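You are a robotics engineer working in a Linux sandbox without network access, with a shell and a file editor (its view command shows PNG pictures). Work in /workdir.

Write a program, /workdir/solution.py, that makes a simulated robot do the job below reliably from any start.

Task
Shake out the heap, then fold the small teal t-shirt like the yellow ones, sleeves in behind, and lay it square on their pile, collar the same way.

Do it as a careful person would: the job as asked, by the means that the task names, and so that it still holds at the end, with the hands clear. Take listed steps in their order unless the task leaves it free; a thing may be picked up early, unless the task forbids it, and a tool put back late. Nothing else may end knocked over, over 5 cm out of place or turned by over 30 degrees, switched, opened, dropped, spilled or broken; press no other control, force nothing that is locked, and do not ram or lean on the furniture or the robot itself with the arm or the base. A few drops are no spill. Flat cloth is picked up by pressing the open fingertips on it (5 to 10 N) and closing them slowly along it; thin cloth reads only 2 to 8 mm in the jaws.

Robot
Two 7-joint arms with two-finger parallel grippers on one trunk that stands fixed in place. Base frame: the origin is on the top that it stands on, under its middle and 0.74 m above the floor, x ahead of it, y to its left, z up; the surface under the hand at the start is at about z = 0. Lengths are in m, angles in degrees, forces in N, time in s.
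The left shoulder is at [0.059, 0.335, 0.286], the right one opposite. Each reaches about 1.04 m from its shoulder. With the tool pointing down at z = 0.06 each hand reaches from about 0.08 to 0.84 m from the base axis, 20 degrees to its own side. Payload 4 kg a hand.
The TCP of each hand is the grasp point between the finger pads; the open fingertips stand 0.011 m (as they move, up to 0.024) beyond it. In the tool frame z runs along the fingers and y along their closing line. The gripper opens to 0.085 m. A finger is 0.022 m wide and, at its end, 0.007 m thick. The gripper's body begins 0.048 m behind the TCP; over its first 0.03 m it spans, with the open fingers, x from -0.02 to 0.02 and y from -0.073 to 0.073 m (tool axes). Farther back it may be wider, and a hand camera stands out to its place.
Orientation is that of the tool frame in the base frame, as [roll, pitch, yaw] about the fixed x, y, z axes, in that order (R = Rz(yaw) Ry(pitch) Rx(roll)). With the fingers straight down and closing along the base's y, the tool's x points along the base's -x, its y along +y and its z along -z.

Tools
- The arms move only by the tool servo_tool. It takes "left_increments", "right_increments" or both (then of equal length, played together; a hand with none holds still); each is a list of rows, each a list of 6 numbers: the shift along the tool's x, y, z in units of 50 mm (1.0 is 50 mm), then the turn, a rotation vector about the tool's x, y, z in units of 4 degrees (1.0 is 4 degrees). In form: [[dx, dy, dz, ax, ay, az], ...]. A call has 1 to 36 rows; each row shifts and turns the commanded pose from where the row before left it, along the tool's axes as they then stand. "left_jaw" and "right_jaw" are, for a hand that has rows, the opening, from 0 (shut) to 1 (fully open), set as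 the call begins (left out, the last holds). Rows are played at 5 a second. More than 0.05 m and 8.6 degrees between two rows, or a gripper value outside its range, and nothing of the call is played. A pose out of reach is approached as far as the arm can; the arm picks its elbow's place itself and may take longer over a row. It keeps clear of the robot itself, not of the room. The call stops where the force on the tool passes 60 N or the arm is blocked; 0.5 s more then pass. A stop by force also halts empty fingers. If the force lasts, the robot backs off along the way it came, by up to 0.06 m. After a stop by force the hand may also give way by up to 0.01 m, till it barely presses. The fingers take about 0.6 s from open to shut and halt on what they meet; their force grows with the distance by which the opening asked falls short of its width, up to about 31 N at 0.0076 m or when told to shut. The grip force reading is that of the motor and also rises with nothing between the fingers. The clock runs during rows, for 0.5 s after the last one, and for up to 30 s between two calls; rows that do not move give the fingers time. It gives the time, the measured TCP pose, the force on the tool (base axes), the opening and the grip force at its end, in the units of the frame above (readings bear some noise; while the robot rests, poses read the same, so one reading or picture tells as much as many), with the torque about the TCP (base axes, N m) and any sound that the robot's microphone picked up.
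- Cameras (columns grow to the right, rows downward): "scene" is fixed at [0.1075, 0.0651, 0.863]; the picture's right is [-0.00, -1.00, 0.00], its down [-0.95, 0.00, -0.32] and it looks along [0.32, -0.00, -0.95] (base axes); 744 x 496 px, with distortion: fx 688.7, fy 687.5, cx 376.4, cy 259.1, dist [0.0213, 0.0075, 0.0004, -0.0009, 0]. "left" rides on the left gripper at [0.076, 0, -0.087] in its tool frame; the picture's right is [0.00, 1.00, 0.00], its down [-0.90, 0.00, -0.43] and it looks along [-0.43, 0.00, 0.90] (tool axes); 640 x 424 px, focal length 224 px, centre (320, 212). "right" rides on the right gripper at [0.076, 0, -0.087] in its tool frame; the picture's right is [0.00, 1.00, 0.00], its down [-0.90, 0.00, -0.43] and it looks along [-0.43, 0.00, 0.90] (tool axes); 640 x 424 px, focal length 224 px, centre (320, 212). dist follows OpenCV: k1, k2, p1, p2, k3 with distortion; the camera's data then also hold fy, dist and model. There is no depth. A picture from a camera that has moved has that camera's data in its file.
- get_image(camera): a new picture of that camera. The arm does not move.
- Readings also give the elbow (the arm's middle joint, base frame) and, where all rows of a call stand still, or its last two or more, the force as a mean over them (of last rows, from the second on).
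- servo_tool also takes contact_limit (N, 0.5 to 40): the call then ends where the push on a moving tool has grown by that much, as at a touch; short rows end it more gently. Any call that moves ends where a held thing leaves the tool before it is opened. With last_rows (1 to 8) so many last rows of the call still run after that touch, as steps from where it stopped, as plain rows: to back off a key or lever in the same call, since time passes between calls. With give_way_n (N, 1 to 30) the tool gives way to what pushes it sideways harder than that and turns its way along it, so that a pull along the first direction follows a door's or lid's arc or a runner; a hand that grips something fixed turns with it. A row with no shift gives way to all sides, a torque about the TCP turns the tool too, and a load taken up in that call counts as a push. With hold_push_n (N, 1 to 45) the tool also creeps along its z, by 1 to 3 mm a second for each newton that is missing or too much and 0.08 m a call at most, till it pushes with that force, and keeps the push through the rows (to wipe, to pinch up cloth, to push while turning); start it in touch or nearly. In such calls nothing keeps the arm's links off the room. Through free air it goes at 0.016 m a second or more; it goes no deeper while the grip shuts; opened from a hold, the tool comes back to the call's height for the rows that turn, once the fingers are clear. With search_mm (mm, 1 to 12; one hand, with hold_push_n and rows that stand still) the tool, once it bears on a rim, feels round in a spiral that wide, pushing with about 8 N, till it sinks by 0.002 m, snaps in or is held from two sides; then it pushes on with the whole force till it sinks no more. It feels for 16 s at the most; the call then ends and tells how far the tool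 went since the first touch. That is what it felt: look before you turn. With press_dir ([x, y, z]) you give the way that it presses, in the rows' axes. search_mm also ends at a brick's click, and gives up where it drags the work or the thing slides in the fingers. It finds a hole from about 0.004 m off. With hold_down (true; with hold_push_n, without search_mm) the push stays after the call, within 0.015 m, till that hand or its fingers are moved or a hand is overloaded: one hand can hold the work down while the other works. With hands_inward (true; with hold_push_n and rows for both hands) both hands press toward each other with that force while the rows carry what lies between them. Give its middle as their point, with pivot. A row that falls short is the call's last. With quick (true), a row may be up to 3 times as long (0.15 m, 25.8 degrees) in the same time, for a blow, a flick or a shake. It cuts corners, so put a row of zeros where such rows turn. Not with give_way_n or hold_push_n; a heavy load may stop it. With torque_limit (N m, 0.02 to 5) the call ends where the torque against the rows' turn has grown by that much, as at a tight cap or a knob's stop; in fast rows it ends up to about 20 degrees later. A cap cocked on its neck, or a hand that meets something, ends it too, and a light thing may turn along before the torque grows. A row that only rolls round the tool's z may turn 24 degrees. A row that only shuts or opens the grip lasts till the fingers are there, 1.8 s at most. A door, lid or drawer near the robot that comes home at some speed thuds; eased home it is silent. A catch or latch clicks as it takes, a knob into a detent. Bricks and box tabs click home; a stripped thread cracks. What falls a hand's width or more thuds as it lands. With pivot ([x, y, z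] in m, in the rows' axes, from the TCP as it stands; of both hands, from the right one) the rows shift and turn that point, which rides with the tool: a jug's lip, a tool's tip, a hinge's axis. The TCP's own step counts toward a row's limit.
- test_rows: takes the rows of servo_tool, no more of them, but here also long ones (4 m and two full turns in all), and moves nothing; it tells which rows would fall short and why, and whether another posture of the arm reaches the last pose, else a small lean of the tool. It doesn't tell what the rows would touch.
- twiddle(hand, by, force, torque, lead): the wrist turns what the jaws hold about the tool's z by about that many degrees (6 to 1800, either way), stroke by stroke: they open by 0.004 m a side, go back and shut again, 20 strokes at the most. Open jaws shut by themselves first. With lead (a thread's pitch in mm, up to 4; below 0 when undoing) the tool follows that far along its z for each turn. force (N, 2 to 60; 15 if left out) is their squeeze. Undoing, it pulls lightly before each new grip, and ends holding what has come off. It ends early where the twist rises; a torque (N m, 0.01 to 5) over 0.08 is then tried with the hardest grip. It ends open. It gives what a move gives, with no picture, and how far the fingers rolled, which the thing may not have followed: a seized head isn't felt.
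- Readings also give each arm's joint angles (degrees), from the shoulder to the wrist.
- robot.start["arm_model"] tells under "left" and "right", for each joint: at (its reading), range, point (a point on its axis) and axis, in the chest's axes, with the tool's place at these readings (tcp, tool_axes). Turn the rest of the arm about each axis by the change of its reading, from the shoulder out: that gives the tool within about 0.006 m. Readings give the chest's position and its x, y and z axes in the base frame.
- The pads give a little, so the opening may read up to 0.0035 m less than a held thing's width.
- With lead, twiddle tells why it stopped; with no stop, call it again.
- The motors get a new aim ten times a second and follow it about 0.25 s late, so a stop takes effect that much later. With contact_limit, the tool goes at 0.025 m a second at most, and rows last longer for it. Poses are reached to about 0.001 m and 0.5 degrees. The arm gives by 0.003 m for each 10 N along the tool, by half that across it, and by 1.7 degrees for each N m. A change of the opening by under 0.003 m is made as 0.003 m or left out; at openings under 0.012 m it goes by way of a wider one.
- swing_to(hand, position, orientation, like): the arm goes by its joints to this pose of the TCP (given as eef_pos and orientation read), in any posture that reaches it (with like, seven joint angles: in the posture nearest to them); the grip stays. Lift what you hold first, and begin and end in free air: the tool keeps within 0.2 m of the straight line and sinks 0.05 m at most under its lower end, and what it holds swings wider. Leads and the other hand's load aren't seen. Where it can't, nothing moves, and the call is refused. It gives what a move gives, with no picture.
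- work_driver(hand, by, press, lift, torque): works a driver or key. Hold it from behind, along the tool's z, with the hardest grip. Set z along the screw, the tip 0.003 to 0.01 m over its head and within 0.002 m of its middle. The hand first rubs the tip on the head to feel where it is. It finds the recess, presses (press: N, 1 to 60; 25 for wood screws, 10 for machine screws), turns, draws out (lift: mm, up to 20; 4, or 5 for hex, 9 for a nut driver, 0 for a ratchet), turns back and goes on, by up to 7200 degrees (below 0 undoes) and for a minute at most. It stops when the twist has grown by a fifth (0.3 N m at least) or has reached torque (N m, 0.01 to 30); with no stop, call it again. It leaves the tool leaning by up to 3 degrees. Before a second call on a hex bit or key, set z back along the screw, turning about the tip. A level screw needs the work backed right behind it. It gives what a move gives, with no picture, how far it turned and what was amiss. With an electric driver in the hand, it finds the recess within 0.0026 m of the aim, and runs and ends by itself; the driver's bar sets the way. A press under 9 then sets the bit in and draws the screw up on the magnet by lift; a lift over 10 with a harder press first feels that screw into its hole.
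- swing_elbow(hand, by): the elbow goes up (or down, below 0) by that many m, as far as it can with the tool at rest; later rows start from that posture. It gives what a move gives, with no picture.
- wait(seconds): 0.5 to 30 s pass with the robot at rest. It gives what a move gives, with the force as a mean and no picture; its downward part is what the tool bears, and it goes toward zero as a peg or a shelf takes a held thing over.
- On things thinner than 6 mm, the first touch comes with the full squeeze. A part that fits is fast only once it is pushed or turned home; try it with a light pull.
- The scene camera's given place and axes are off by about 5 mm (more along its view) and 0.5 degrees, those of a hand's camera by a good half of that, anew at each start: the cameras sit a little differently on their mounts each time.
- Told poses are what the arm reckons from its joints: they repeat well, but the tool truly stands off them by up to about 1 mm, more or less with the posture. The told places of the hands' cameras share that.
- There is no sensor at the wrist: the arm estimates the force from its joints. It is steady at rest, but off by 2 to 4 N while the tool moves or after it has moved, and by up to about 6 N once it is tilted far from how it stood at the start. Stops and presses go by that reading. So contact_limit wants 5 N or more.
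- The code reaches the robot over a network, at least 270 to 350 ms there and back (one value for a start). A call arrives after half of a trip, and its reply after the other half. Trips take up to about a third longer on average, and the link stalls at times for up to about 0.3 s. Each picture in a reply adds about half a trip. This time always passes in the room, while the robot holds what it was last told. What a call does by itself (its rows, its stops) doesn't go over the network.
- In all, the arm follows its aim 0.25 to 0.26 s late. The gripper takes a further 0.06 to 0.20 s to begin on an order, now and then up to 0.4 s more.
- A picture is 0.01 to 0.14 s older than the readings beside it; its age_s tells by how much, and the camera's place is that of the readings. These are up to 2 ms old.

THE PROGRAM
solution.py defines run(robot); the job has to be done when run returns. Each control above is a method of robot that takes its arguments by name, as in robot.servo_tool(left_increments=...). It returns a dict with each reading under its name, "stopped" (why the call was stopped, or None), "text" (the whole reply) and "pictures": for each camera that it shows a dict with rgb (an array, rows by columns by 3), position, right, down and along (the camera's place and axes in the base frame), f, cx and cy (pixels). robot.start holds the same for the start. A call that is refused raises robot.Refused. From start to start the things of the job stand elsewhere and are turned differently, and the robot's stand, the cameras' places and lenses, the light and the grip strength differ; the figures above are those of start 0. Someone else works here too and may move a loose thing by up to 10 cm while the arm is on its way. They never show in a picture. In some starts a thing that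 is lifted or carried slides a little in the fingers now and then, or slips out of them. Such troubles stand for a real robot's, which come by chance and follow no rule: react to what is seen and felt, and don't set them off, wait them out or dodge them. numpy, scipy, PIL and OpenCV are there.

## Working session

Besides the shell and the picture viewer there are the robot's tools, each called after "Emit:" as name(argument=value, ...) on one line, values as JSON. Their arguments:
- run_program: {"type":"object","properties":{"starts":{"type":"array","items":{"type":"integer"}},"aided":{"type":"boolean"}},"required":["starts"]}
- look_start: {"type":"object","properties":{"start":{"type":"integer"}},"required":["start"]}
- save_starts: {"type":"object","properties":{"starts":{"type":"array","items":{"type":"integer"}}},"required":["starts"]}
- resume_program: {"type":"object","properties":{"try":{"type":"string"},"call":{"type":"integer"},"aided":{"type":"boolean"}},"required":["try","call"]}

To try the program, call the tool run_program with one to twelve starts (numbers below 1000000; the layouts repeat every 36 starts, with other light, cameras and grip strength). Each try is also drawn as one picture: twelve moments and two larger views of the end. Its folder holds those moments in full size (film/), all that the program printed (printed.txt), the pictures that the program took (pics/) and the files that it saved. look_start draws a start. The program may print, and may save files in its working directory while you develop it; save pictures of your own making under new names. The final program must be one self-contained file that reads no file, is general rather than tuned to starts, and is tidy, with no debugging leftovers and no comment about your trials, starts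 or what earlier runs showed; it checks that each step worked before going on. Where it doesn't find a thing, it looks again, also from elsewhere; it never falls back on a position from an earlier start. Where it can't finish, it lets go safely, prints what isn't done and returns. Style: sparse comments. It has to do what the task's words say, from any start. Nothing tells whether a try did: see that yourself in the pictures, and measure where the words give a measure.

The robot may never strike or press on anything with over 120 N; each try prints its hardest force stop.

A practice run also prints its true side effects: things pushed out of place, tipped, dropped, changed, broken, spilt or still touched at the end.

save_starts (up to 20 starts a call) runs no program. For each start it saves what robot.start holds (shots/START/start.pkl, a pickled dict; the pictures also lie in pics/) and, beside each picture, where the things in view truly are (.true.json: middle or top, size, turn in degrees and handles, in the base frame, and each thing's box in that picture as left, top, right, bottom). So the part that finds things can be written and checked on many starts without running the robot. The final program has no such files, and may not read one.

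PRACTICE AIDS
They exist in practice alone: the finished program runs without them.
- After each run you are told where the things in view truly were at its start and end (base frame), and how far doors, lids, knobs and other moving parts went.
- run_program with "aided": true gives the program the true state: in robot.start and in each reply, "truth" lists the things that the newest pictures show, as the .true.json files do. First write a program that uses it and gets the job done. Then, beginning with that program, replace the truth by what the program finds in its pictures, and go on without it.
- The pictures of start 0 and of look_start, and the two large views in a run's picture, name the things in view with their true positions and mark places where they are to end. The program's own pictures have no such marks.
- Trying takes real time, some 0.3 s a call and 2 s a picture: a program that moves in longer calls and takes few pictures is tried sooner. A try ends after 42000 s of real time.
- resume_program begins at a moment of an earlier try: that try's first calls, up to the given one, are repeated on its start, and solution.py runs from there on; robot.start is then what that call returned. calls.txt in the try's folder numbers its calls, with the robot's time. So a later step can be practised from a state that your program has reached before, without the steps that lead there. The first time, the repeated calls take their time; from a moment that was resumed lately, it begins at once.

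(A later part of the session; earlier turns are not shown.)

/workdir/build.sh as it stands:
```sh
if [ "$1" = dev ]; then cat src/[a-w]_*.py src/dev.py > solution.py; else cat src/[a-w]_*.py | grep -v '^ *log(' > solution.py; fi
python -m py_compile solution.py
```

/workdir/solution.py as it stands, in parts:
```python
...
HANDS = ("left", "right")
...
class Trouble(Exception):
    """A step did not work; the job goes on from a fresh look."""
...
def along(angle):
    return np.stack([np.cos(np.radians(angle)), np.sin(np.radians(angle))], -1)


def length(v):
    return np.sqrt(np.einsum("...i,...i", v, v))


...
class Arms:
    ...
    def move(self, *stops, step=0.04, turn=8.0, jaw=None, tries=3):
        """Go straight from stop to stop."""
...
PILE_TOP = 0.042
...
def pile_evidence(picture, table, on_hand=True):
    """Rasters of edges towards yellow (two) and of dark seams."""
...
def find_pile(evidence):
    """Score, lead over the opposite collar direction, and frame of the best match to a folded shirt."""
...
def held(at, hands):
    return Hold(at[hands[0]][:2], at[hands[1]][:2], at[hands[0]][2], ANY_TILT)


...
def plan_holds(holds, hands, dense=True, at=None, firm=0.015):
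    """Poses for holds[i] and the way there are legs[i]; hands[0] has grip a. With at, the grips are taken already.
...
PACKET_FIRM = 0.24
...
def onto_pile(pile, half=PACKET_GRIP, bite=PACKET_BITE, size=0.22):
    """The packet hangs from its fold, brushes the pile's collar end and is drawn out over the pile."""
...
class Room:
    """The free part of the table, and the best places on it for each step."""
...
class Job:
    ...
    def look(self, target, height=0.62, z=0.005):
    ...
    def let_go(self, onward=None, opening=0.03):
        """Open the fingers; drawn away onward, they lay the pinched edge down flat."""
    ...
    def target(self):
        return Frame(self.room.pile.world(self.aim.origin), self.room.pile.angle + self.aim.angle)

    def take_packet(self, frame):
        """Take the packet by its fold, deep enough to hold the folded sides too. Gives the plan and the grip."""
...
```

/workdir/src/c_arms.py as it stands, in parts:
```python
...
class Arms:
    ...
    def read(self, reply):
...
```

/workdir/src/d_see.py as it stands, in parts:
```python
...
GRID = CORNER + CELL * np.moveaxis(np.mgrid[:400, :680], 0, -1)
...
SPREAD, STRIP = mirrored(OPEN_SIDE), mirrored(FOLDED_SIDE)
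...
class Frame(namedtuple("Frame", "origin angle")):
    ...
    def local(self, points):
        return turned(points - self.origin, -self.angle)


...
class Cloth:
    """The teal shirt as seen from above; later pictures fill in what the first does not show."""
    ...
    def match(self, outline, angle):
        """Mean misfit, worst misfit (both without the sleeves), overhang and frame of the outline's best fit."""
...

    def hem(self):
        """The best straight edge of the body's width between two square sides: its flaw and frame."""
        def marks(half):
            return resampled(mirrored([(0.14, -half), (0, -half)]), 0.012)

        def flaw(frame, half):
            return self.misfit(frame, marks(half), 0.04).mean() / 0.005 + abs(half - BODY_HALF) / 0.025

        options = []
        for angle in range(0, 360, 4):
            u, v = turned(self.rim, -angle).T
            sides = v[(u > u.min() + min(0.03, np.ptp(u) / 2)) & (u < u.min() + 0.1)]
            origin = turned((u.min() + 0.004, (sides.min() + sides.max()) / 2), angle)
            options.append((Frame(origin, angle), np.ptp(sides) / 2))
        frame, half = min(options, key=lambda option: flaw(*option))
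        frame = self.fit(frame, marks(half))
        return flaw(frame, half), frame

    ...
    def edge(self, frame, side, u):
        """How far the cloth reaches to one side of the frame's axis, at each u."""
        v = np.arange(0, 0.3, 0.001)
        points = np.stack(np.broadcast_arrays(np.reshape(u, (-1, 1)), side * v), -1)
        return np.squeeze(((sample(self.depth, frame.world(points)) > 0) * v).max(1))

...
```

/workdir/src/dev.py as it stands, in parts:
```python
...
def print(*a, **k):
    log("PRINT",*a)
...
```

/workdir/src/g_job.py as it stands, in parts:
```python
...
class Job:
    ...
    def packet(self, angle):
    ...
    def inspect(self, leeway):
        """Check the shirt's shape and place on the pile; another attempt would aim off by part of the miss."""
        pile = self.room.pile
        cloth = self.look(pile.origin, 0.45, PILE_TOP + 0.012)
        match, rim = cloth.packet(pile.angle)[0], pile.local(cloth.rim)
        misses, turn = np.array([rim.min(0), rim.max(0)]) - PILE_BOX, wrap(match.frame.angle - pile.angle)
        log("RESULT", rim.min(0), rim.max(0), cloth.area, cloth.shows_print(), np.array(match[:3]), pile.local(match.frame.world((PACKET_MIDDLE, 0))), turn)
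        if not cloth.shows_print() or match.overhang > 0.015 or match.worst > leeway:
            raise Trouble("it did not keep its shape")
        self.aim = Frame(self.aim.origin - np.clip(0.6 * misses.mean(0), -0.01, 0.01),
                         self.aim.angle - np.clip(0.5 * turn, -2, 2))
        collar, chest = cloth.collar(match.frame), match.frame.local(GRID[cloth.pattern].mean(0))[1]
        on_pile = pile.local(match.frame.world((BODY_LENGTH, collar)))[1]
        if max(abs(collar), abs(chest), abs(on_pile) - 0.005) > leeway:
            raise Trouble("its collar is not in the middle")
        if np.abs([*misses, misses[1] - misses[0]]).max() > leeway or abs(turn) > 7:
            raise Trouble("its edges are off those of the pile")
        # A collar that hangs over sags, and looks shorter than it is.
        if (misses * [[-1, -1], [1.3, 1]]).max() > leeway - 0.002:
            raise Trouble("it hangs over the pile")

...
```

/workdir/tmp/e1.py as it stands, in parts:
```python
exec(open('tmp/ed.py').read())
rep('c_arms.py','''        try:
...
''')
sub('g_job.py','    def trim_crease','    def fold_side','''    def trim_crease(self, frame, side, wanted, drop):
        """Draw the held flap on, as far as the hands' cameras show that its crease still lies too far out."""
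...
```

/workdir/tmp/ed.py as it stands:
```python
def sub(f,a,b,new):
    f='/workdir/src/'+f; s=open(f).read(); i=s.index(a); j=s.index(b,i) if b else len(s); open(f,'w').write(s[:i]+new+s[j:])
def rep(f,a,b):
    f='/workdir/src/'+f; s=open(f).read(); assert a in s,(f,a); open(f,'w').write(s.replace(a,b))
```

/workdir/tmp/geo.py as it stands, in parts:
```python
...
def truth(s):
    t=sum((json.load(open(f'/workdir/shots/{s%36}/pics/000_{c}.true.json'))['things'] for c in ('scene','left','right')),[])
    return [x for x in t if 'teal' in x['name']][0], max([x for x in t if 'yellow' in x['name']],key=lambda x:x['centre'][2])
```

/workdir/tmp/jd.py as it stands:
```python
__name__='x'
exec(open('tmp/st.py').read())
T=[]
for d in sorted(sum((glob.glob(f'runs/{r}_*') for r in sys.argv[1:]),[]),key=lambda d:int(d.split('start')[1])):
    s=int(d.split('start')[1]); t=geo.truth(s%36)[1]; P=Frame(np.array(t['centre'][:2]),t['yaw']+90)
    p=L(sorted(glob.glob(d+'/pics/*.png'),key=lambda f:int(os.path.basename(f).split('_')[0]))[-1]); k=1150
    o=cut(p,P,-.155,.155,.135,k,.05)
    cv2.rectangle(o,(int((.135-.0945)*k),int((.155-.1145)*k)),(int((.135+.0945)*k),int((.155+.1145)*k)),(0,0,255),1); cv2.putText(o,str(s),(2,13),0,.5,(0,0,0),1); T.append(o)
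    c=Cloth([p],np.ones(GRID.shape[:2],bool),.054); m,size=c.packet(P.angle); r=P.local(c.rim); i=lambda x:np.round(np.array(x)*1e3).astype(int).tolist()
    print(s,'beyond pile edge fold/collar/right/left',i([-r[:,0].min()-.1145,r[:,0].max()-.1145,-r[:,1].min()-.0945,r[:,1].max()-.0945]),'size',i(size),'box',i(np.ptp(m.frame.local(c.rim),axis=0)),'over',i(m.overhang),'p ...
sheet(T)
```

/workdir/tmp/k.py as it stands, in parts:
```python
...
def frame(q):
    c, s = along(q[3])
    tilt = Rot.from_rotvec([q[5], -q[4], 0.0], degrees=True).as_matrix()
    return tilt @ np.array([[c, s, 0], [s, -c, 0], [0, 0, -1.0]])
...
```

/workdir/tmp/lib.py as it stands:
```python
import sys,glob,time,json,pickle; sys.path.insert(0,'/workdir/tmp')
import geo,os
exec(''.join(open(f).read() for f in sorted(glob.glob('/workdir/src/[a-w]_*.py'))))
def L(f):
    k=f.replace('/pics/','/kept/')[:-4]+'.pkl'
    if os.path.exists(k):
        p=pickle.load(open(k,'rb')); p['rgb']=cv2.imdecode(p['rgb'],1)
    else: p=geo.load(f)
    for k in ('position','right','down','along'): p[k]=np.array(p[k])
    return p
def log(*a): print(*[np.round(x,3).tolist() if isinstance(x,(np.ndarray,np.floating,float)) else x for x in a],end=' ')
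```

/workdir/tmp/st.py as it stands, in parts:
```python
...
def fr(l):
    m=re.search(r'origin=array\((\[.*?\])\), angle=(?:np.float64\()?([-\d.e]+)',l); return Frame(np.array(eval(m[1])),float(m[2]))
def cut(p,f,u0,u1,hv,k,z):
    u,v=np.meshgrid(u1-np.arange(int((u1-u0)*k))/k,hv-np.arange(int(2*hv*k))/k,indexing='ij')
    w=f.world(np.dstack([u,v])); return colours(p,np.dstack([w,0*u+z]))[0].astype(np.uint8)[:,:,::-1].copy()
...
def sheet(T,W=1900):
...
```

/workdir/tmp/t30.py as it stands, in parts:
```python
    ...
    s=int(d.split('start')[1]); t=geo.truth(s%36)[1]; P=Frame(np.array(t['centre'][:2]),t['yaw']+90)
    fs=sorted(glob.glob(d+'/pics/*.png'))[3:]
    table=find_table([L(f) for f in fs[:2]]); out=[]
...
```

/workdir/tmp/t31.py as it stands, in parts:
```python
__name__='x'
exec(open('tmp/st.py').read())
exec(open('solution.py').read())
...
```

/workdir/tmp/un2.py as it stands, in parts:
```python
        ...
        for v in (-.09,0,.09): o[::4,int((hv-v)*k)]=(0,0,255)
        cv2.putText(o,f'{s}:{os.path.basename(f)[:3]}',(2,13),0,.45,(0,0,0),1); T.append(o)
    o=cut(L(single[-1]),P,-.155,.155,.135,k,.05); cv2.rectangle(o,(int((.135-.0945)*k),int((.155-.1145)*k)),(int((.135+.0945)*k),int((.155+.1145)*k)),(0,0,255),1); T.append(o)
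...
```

View /workdir/tmp/a.jpg

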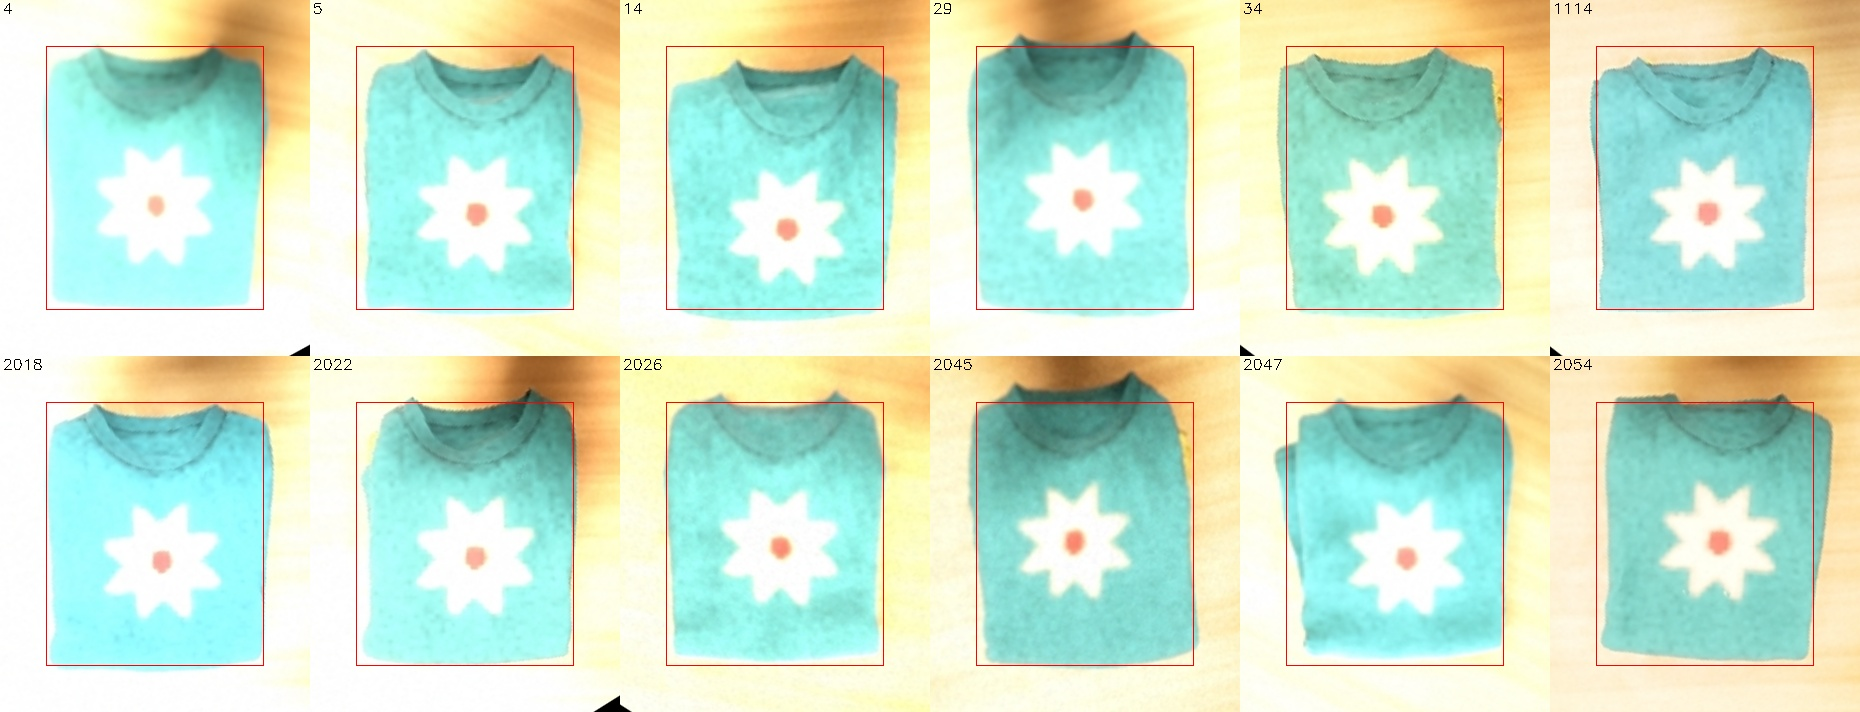

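```bash
cd /workdir && cat > tmp/un3.py <<'E'
__name__='x'
exec(open('tmp/st.py').read())
# un3.py k run:start ... : all stages of the last attempt
T=[]; k=float(sys.argv[1]); ALL=np.ones(GRID.shape[:2],bool)
for a in sys.argv[2:]:
    r,s=a.split(':')
    d=f'runs/{r}_start{s}'; t=geo.truth(int(s)%36)[1]; P=Frame(np.array(t['centre'][:2]),t['yaw']+90)
    fs=sorted(glob.glob(d+'/pics/*.png'),key=lambda f:int(os.path.basename(f).split('_')[0])); N=[int(os.path.basename(f).split('_')[0]) for f in fs]
    single=[f for f,n in zip(fs,N) if n>4 and n-1 not in N and n+1 not in N and 'scene' not in f]
    for j in range(len(single)-5,0,-1):
        c=Cloth([L(single[j])],ALL)
        if c.found and c.area>.118:
            m=c.match(SPREAD,c.hem()[1].angle); F=m.frame; break
    last=9
    for f in single[j:-2]:
        p=L(f); c=Cloth([p],ALL)
        if last-c.area<.01 or last<.05: continue
        last=c.area
        hv=.23 if c.area>.09 else .125; u0=-.03 if c.area>.055 else .18
        o=cut(p,F,u0,.47,hv,k,.005)
        for v in (-.09,0,.09): o[::4,int((hv-v)*k)]=(0,0,255)
        cv2.putText(o,f'{s}:{os.path.basename(f)[:3]}',(2,13),0,.45,(0,0,0),1); T.append(o)
    o=cut(L(single[-1]),P,-.155,.155,.135,k,.05); cv2.rectangle(o,(int((.135-.0945)*k),int((.155-.1145)*k)),(int((.135+.0945)*k),int((.155+.1145)*k)),(0,0,255),1); T.append(o)
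sheet(T)
E
python tmp/un3.py 1000 031:2047 029:1114 031:2045
cat > tmp/t32.py <<'E'
__name__='x'
exec(open('tmp/st.py').read())
from scipy.spatial import ConvexHull
out=[]
for d in sorted(sum((glob.glob(f'runs/{r}_*') for r in sys.argv[1:]),[])):
    s=int(d.split('start')[1]); t=geo.truth(s%36)[1]; P=Frame(np.array(t['centre'][:2]),t['yaw']+90)
    p=L(sorted(glob.glob(d+'/pics/*.png'),key=lambda f:int(os.path.basename(f).split('_')[0]))[-1])
    c=Cloth([p],np.ones(GRID.shape[:2],bool),.054); m,size=c.packet(P.angle); r=m.frame.local(c.rim)
    h=ConvexHull(r).equations; dep=-(r@h[:,:2].T+h[:,2]).max(1)
    out.append((round(dep[np.abs(r[:,1])>.072].max()*1e3,1),d[5:8]+':'+str(s)))
print(sorted(out)[::-1])
E
python tmp/t32.py 027 028 029 031 | sed 's/np.float64//g'
```

```text
[((12.4), '029:1096'), ((12.1), '028:1051'), ((8.1), '027:1016'), ((7.8), '031:2022'), ((7.6), '028:1078'), ((7.2), '029:1102'), ((7.1), '027:1010'), ((6.8), '031:1114'), ((6.6), '031:34'), ((6.6), '031:2047'), ((6.5), '031:5'), ((6.4), '027:1034'), ((6.1), '028:1072'), ((6.1), '028:1069'), ((5.9), '031:2054'), ((5.1), '031:2026'), ((5.1), '029:1090'), ((5.1), '029:1087'), ((5.1), '028:1063'), ((5.0), '027:1043'), ((5.0), '027:1019'), ((5.0), '027:1013'), ((4.9), '031:14'), ((4.9), '029:1108'), ((4.8), '027:1040'), ((4.8), '027:1022'), ((4.7), '029:1105'), ((4.6), '031:2018'), ((4.6), '028:1048'), ((4.5), '029:1099'), ((4.3), '031:4'), ((4.3), '029:1114'), ((4.3), '029:1081'), ((4.2), '029:1084'), ((4.1), '028:1054'), ((4.1), '027:1031'), ((4.0), '028:1060'), ((3.8), '028:1066'), ((3.8), '028:1057'), ((3.7), '029:1111'), ((3.7), '029:1093'), ((3.7), '028:1075'), ((3.3), '031:2045'), ((3.2), '031:29'), ((3.2), '027:1028'), ((2.4), '028:1045'), ((2.4), '027:1037'), ((2.1), '027:1025')]
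```

View /workdir/tmp/a.jpg

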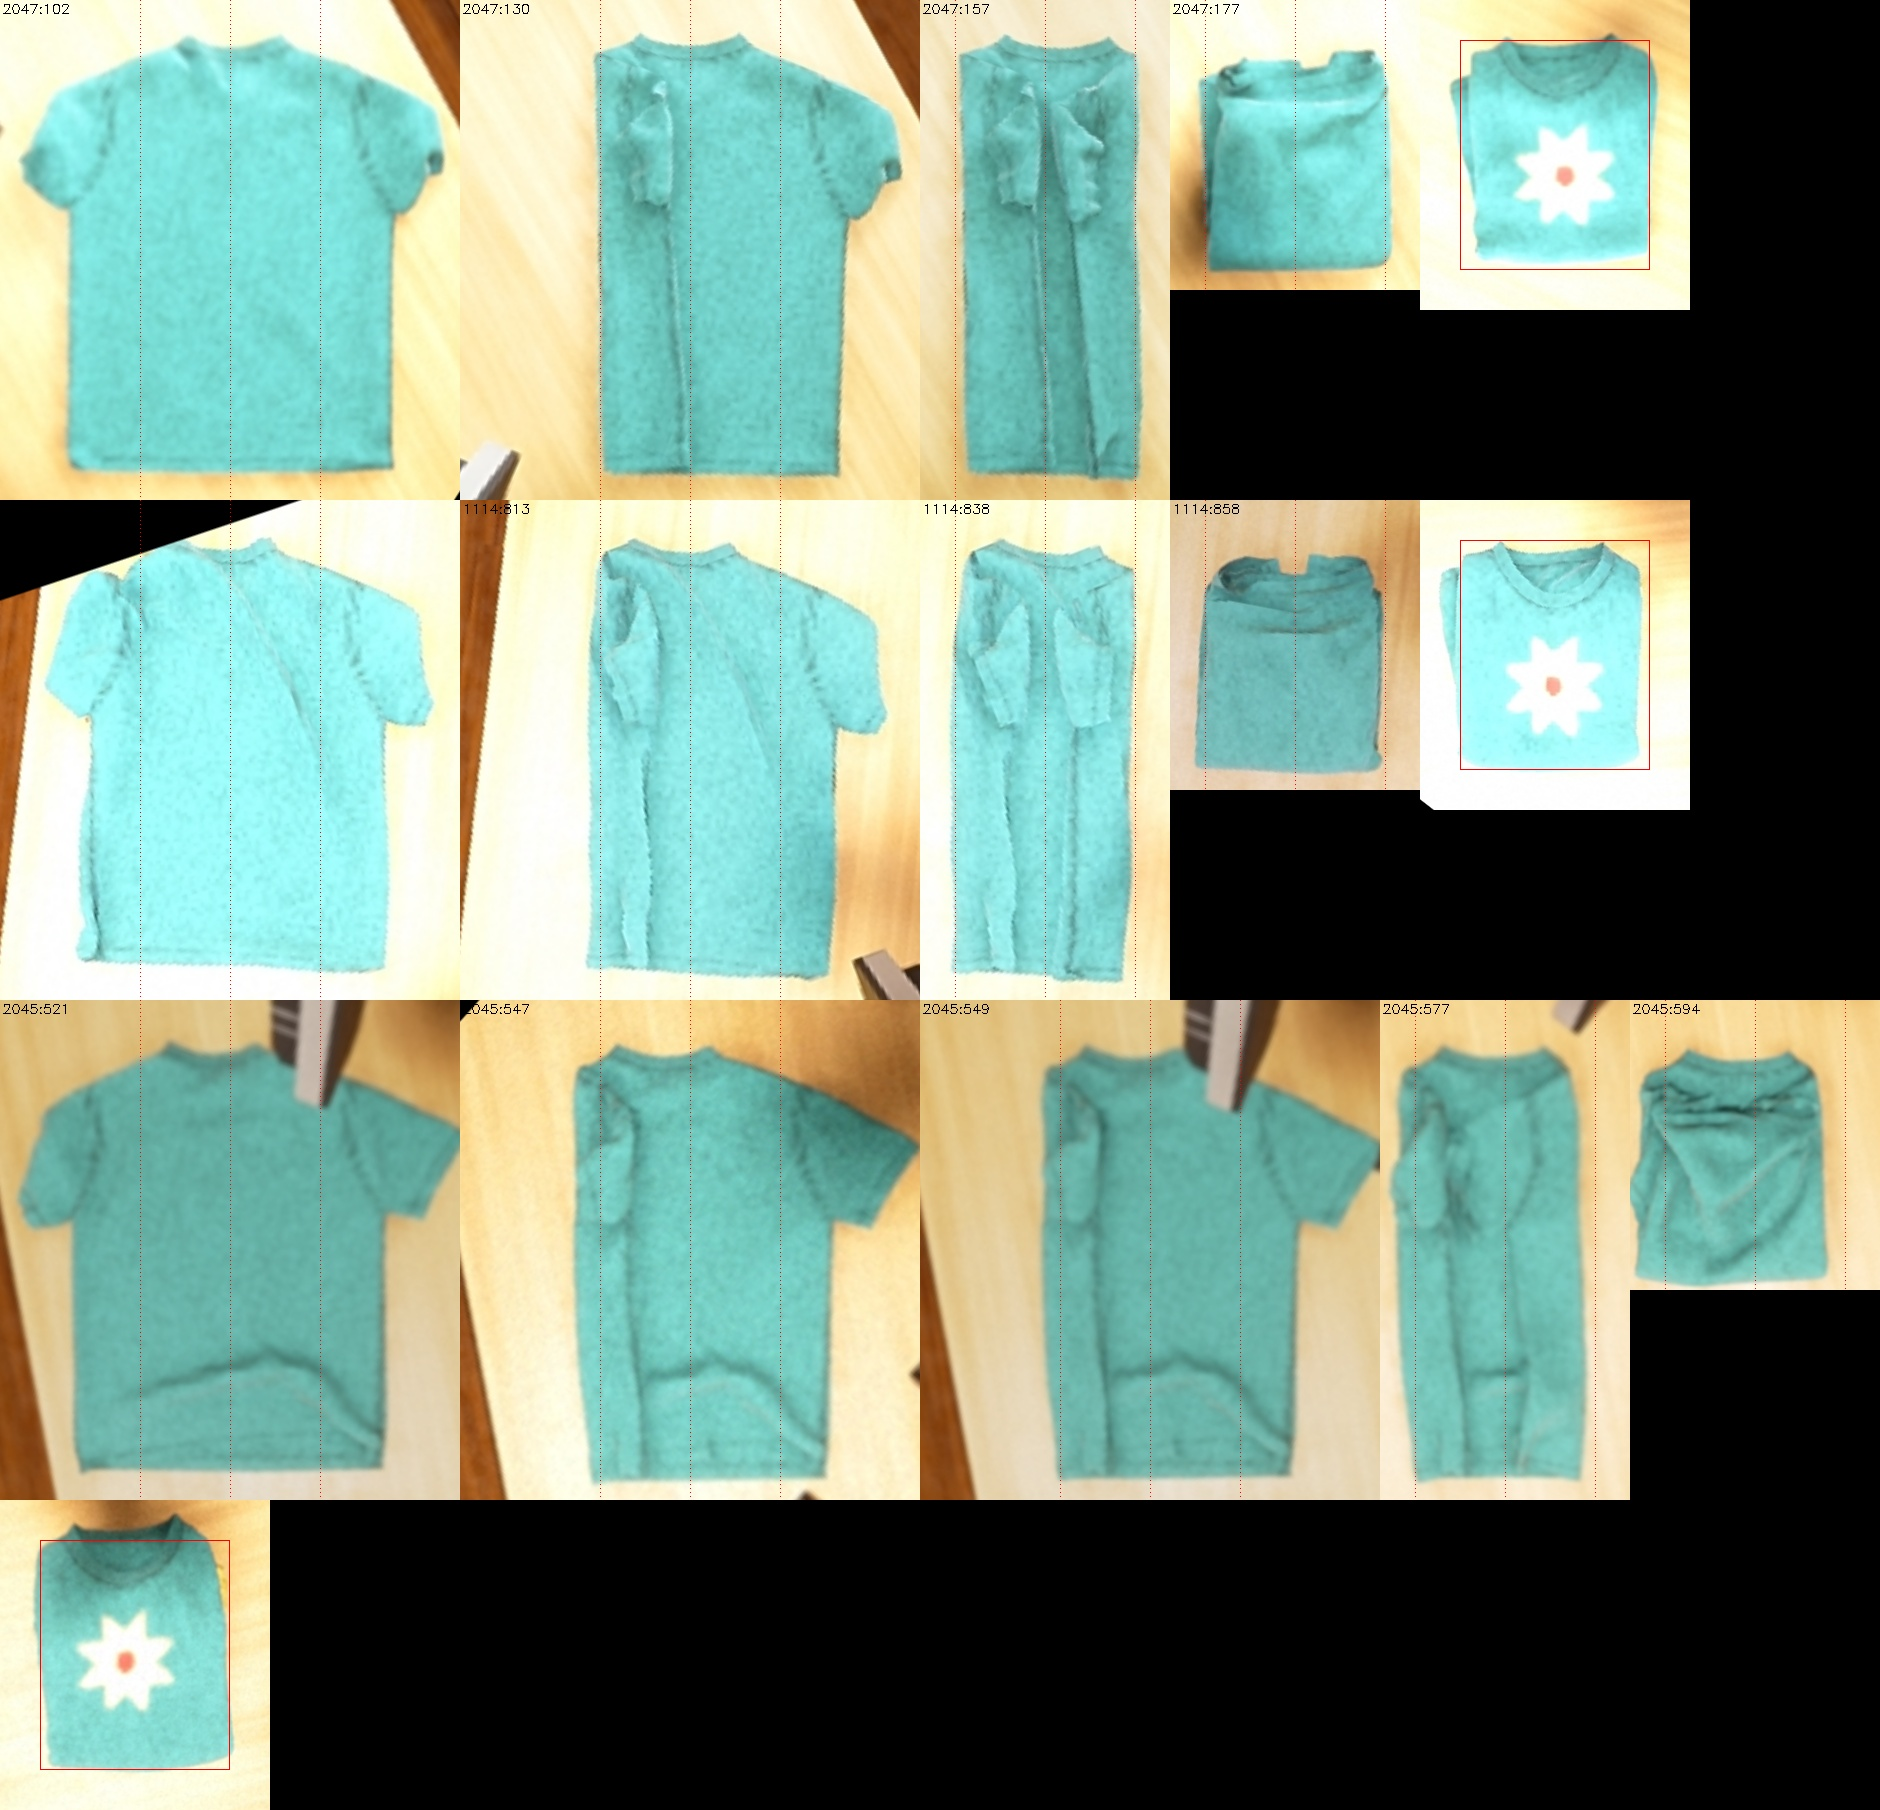

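```bash
cd /workdir && cat > tmp/t32.py <<'E'
__name__='x'
exec(open('tmp/st.py').read())
out=[]
for d in sorted(sum((glob.glob(f'runs/{r}_*') for r in sys.argv[1:]),[])):
    s=int(d.split('start')[1]); t=geo.truth(s%36)[1]; P=Frame(np.array(t['centre'][:2]),t['yaw']+90)
    p=L(sorted(glob.glob(d+'/pics/*.png'),key=lambda f:int(os.path.basename(f).split('_')[0]))[-1])
    c=Cloth([p],np.ones(GRID.shape[:2],bool),.054); m,size=c.packet(P.angle); r=m.frame.local(c.rim)
    u=np.array([.24,.25,.26]); wf=np.median(c.edge(m.frame,1,u)+c.edge(m.frame,-1,u))
    out.append((round((np.ptp(r[:,1])-wf)*1e3),round(wf*1e3),round(np.ptp(r[:,1])*1e3),d[5:8]+':'+str(s),s%36,cut(p,P,-.14,.14,.125,950,.05)))
out.sort(key=lambda o:-o[0])
print([o[:5] for o in out])
for o in out: cv2.putText(o[5],f'{o[3]} {o[0]}',(2,13),0,.45,(0,0,0),1)
sheet([o[5] for o in out[:24]])
E
python tmp/t32.py 027 028 029 031; grep -n "" runs/031_start2047/calls.txt | sed -n 155,186p | cut -d: -f2 | tr '\n' ';'; cat src/x_t.py
```

```text
[(31, 175, 206, '028:1072', 28), (29, 168, 197, '029:1096', 16), (28, 166, 194, '028:1051', 7), (28, 174, 202, '031:2047', 31), (26, 170, 196, '027:1043', 35), (23, 177, 200, '029:1114', 34), (22, 177, 199, '027:1013', 5), (22, 164, 186, '029:1111', 31), (21, 165, 186, '028:1069', 25), (19, 164, 183, '028:1048', 4), (19, 173, 192, '031:4', 4), (18, 175, 193, '028:1066', 22), (18, 182, 200, '029:1081', 1), (17, 175, 192, '031:1114', 34), (16, 149, 165, '028:1057', 13), (16, 175, 191, '029:1087', 7), (16, 178, 194, '029:1090', 10), (15, 172, 187, '027:1016', 8), (15, 174, 189, '027:1031', 23), (15, 181, 196, '031:14', 14), (14, 189, 203, '027:1022', 14), (14, 183, 197, '028:1063', 19), (14, 188, 202, '028:1078', 34), (14, 165, 179, '029:1084', 4), (14, 175, 189, '029:1099', 19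), (14, 177, 191, '031:2054', 2), (13, 172, 185, '027:1010', 2), (13, 181, 194, '027:1019', 11), (13, 179, 192, '027:1025', 17), (13, 170, 183, '029:1102', 22), (13, 175, 188, '031:2026', 10), (12, 184, 196, '031:2018', 2), (12, 177, 189, '031:34', 34), (10, 179, 189, '027:1034', 26), (10, 174, 184, '031:2022', 6), (9, 169, 178, '027:1028', 20), (9, 180, 189, '029:1093', 13), (9, 189, 198, '029:1108', 28), (8, 177, 185, '031:5', 5), (7, 175, 182, '028:1054', 10), (7, 182, 189, '031:29', 29), (6, 189, 195, '028:1045', 1), (6, 180, 186, '028:1060', 16), (5, 178, 183, '028:1075', 31), (5, 174, 179, '029:1105', 25), (4, 174, 178, '027:1040', 32), (2, 172, 174, '027:1037', 29), (2, 184, 186, '031:2045', 29)]
155 308.6 s servo_tool;156 312.1 s servo_tool;157 314.7 s swing_to;158 316.5 s swing_to;159 318.4 s servo_tool;160 318.7 s get_image;161 319.2 s get_image;162 320.8 s servo_tool;163 323.2 s servo_tool;164 326.4 s servo_tool;165 329.8 s servo_tool;166 332.6 s swing_to;167 334.8 s swing_to;168 336.8 s swing_to;169 337.1 s get_image;170 337.6 s get_image;171 338.0 s get_image;172 343.6 s servo_tool;173 345.8 s servo_tool;174 347.8 s servo_tool;175 349.0 s servo_tool;176 353.5 s servo_tool;177 361.5 s servo_tool;178 369.6 s servo_tool;179 377.6 s servo_tool;180 382.2 s servo_tool;181 383.7 s servo_tool;182 386.3 s servo_tool;183 386.6 s get_image;184 389.3 s servo_tool;def run(robot):
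    a=Arms(robot); data=[]
    def el(tag):
        log(tag,a.reply["time_s"],*[(np.array(a.reply[h+"_elbow"])-posture(h,a.at[h])[1][0,11]) for h in HANDS])
    def reset(goal):
        for h in HANDS:
            (tcp,),(axes,)=tool_frames(goal[h])
            try:
                t0=time.time()
                r=robot.swing_to(hand=h,position=tcp.tolist(),like=elbow_up(h,goal[h])[0][:,0].tolist(),orientation=Rotation.from_matrix(axes).as_euler("xyz",degrees=True).tolist()); a.read(r)
                log(time.time()-t0,[l for l in r["text"].split("\n") if not l.startswith(("left_","right_","chest","time_s"))])
            except robot.Refused as e: log("refused",e)
        el("reset")
    el("start")
    f=Frame(np.array([.416,-.3]),101)
    plan=best_plan([hold_across(f,.012,.075,.16,UPRIGHT),hold_across(f,.39,.075,.16,NEAR_UPRIGHT)])
    rest={h:aside(h) for h in HANDS}
    for goal in (rest,plan.legs[1][-1],plan.legs[0][0],plan.legs[1][-1]):
        seq=[{h:a.reply[h+"_joint angles"] for h in HANDS}]
        try:
            for p in swing(a.at,goal,10):
                a.move(p); seq.append({h:a.reply[h+"_joint angles"] for h in HANDS})
            a.stay(10); seq.append({h:a.reply[h+"_joint angles"] for h in HANDS})
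        except Trouble as t: log(t)
        data.append(seq)
        el("goal")
        reset(goal)
        a.stay(10); el("stay")
    reset(rest); reset(plan.legs[1][-1])
    json.dump(data,open("j.json","w"))
```

View /workdir/tmp/a.jpg

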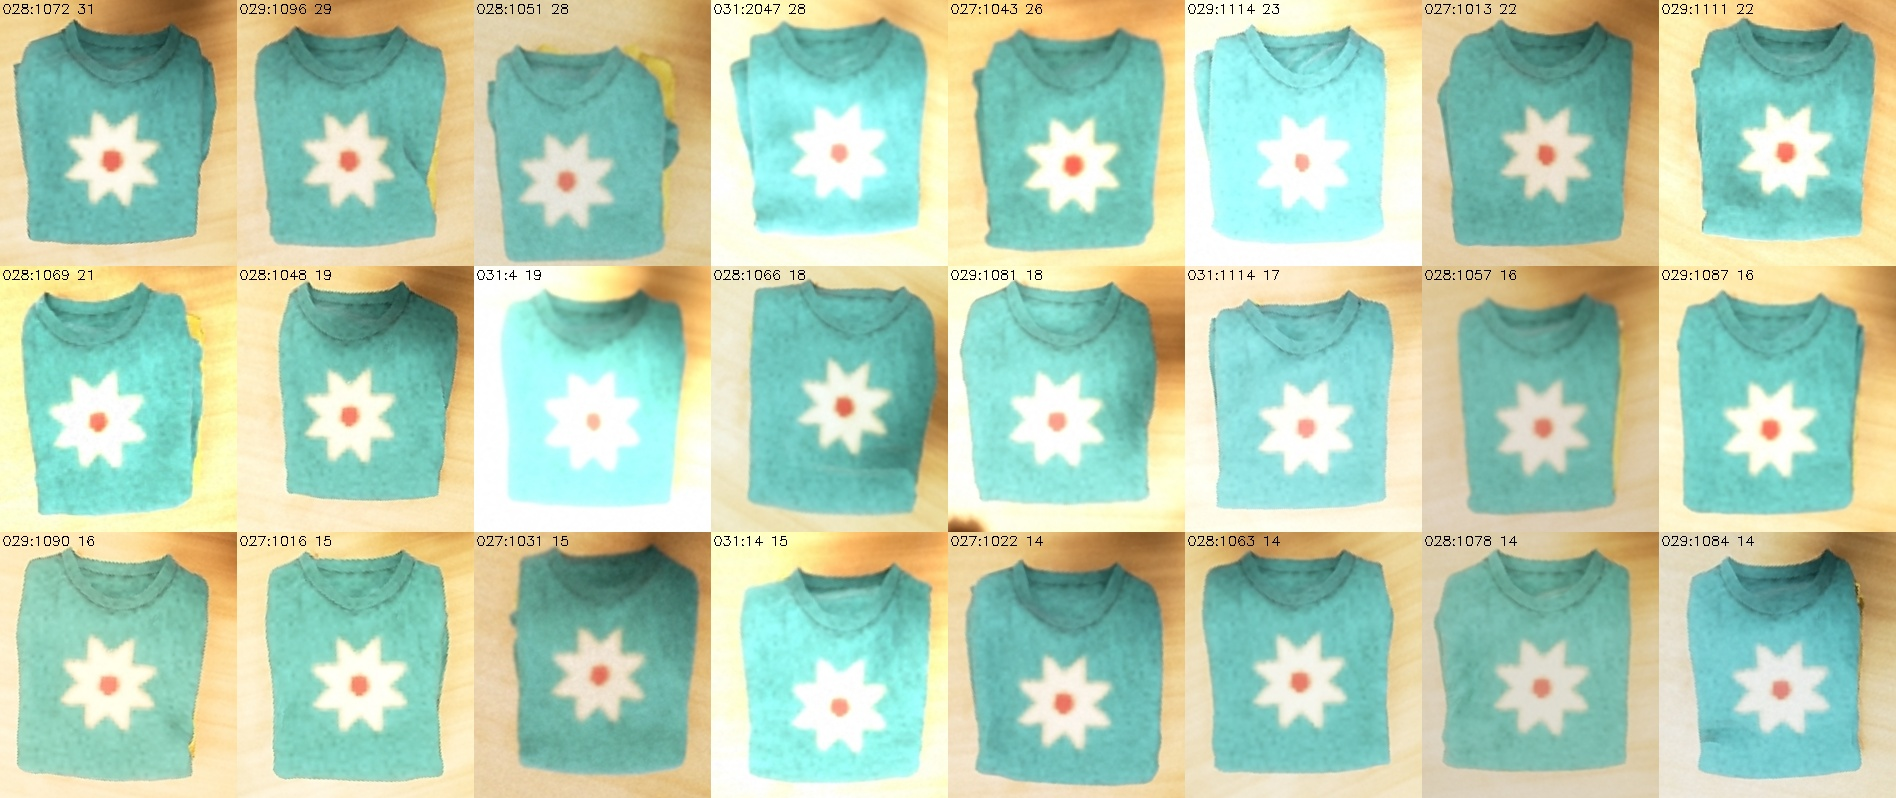

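```bash
cd /workdir && cp solution.py old/solution_031.py && cp -r src old/src_031 && cat > tmp/hs.py <<'E'
# hs.py run start "python statements" : harness that lays the held packet down
__name__='x'
exec(open('tmp/st.py').read())
r,s,extra=sys.argv[1:4]; d=f'runs/{r}_start{s}'; ALL=np.ones(GRID.shape[:2],bool); cache=f'tmp/hs_{r}_{s}.txt'
if not os.path.exists(cache):
    fs=sorted(glob.glob(d+'/pics/*.png'),key=lambda f:int(os.path.basename(f).split('_')[0])); N=[int(os.path.basename(f).split('_')[0]) for f in fs]
    single=[f for f,n in zip(fs,N) if n>4 and n-1 not in N and n+1 not in N and 'scene' not in f]
    for j in range(len(single)-5,0,-1):
        c=Cloth([L(single[j])],ALL)
        if c.found and c.area>.118: F=c.match(SPREAD,c.hem()[1].angle).frame; break
    c=next(c for c in (Cloth([L(f)],ALL,.01) for f in single[j:]) if c.area<.05)
    t=geo.truth(int(s)%36)[1]; near=length(GRID-t['centre'][:2])<.2
    pile=find_pile(pile_evidence(L(single[-2]),near))[2]
    J=Job.__new__(Job); J.cloth=c; J.room=Room(ALL,pile); J.aim=Frame(np.array([0.001, -0.002]), -0.7); frame=J.packet(F.angle)
    class A:
        def width(s,h): return .007
    J.arms=A(); J.grasp=lambda *a,**k:None
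    plan,grip=J.take_packet(frame)
    calls=[l.split() for l in open(d+'/calls.txt')]
    k=max(i for i in range(len(calls)-2) if all(calls[i+x][3]=='get_image' for x in range(3)))
    print('resume at call',calls[k-1][0])
    np.set_printoptions(precision=3,suppress=True,linewidth=200)
    for leg in plan.legs:
        for p in leg: print(p['left'],p['right'])
        print()
    open(cache,'w').write(f'PILE=Frame(np.array({pile.origin.tolist()}),{pile.angle}); ORDER={plan.hands}; GRIP={[float(g) for g in grip]}\n')
os.system('sh build.sh')
open('solution.py','a').write('\n\n'+open(cache).read()+f'''
def run(robot):
    j=Job(robot); a=j.arms; j.table=np.ones(GRID.shape[:2],bool); j.room=Room(j.table,PILE); half,bite,size=GRIP
    bite += np.clip(5 * (np.mean([a.width(hand) for hand in HANDS]) - 0.0069), -0.006, 0.006)
    print([a.width(hand) for hand in HANDS])
    rest=0; holds=onto_pile(j.target(), half, bite, size)
    {extra}
    plan = plan_holds([held(a.at, ORDER)] + holds, ORDER, at=a.at, firm=PACKET_FIRM)
    a.move(*plan.legs[1], *plan.legs[1][-1:]*rest, *sum(plan.legs[2:], []), step=.02)
    j.let_go(-along(PILE.angle), 0.04)
    j.look(PILE.origin, 0.45, PILE_TOP + 0.012)
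''')
E
python tmp/hs.py 031 2047 "rest=15"
```

```text
packet [0.214, 0.184] [0.002, 0.016, 0.016] stack 13.16 ('left', 'right') [0.068, 0.014, 0.215] resume at call 168
[  0.345  -0.022   0.    -28.228  13.541   4.081] [  0.464  -0.086   0.    -28.228 -21.702  23.   ]

[  0.364   0.012   0.1   -28.228   8.811  -4.73 ] [  0.482  -0.052   0.1   -28.228 -26.432  14.19 ]

[  0.375   0.034   0.198 -28.228   8.811  -4.73 ] [  0.494  -0.03    0.198 -28.228 -26.432  14.19 ]
[  0.387   0.056   0.295 -28.228   8.811  -4.73 ] [  0.506  -0.008   0.295 -28.228 -17.918  30.049]

[  0.324   0.188   0.295 -39.421   7.725  -6.35 ] [  0.428   0.102   0.295 -39.421 -23.175  19.05 ]
[  0.262   0.319   0.295 -50.613   6.345  -7.729] [  0.348   0.214   0.295 -50.613 -19.036  23.186]
[  0.202   0.447   0.295 -61.806   4.725  -8.814] [  0.266   0.328   0.295 -61.806 -14.174  26.441]

[  0.189   0.44    0.225 -61.806   4.725  -8.814] [  0.253   0.321   0.225 -61.806 -14.174  26.441]

[  0.233   0.464   0.205 -61.806   4.725  -8.814] [  0.297   0.345   0.205 -61.806 -14.174  26.441]

[  0.295   0.497   0.139 -61.806   4.725  -8.814] [  0.359   0.378   0.139 -61.806 -14.174  26.441]
[  0.357   0.53    0.072 -61.806 -12.902 -18.263] [  0.414   0.408   0.072 -61.806 -10.648  28.33 ]

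[  0.393   0.55    0.058 -61.806  -2.326 -12.593] [  0.451   0.427   0.058 -61.806  -0.072  34.   ]
```

Emit:
resume_program(try="031_start2047", call=168, aided=true)

```text
start 2047: the program ran to its end; ended at 357 s after 7 calls; force stops 0; side effects: none; picture: runs/032_start2047/film.png
truly, at the start (base frame, m): small teal t-shirt middle [0.381, 0.133, 0.031], its own corners (two of the hem, then the upper outer ends) [[0.41, 0.15, 0.008], [0.384, 0.152, 0.001], [0.308, 0.208, 0.001], [0.426, 0.04, 0.002]], the middle of its top edge [0.341, 0.109, 0.002], 21% lying open; folded yellow t-shirt middle [0.361, 0.451, 0.031], turned 117.0 degrees; folded yellow t-shirt middle [0.359, 0.462, 0.01], turned 115.0 degrees
truly, at the end (base frame, m): small teal t-shirt middle [0.362, 0.455, 0.056], its own corners (two of the hem, then the upper outer ends) [[0.315, 0.346, 0.046], [0.264, 0.441, 0.048], [0.325, 0.496, 0.067], [0.344, 0.408, 0.053]], the middle of its top edge [0.262, 0.403, 0.043], 27% lying open; folded yellow t-shirt middle [0.361, 0.451, 0.031], turned 117.0 degrees; folded yellow t-shirt middle [0.359, 0.462, 0.01], turned 115.0 degrees
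[0.0072, 0.0065]
```

```bash
cd /workdir; ls runs | tail -3; python tmp/jd.py 032
```

```text
031_start4
031_start5
032_start2047
2047 beyond pile edge fold/collar/right/left [-10, -1, 3, 8] size [218, 185] box [219, 200] over 11 print -6 turn -1
```

View /workdir/tmp/a.jpg

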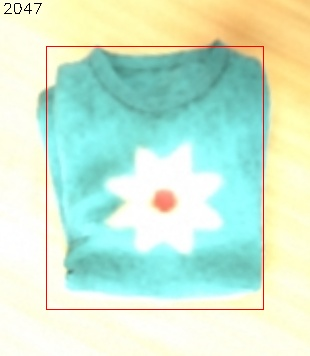

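```bash
cd /workdir && cat > tmp/e2.py <<'E'
exec(open('tmp/ed.py').read())
rep('d_see.py','''    def hem(self):
''','''    def flare(self, frame):
        """How much wider the packet is than at its fold, as when one half lies askew under the other."""
        u = np.array([0.24, 0.25, 0.26])
        return np.ptp(frame.local(self.rim)[:, 1]) - np.median(self.edge(frame, 1, u) + self.edge(frame, -1, u))

    def hem(self):
''')
rep('g_job.py','''            raise Trouble("it did not keep its shape")
''','''            raise Trouble("it did not keep its shape")
        if cloth.flare(match.frame) > leeway + 0.004:
            raise Trouble("its halves do not cover each other")
''')
E
python tmp/e2.py && sh build.sh && tail -15 solution.py && python tmp/t24.py 029 | cut -c1-150
```

```text
                if leeway == LEEWAYS[-1]:
                    raise
                self.recover(trouble)


def run(robot):
    job = Job(robot)
    try:
        job.run()
    except Exception as trouble:
        with suppress(Trouble):
            job.put_down()
        print(f"The teal shirt does not lie neatly folded on the pile: {trouble}.")
    with suppress(Trouble):
        job.arms.travel({hand: aside(hand) for hand in HANDS})
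029_start1081 edges [0, 1, -1, 12] size [229, 194] box [230, 200] out 4 collar -2 turn -1 ok
029_start1084 edges [8, -4, -7, -3] size [232, 171] box [233, 179] out 11 collar -9 turn 2 ok
029_start1087 edges [5, -6, -3, 6] size [227, 181] box [228, 191] out 9 collar -4 turn -1 ok
029_start1090 edges [4, 5, 1, 8] size [235, 186] box [238, 198] out 7 collar 0 turn -5 ok
029_start1093 edges [3, -5, -11, 11] size [227, 182] box [228, 189] out 7 collar -3 turn -1 ok
029_start1096 edges [7, -13, -2, 10] size [224, 181] box [223, 196] out 12 collar -4 turn 2 its halves do not cover each other
029_start1099 edges [5, -8, 7, -5] size [221, 182] box [227, 191] out 7 collar 7 turn -5 ok
029_start1102 edges [2, -11, -9, 4] size [220, 176] box [219, 184] out 7 collar -3 turn -2 ok
029_start1105 edges [0, 5, -7, -5] size [233, 174] box [234, 178] out 11 collar 0 turn -1 ok
029_start1108 edges [11, -11, 1, 9] size [228, 194] box [230, 200] out 5 collar -8 turn -2 ok
029_start1111 edges [2, -3, 4, -6] size [226, 178] box [229, 187] out 9 collar -5 turn -4 ok
029_start1114 edges [6, -10, -9, 19] size [225, 189] box [226, 200] out 7 collar -7 turn 0 its halves do not cover each other
```

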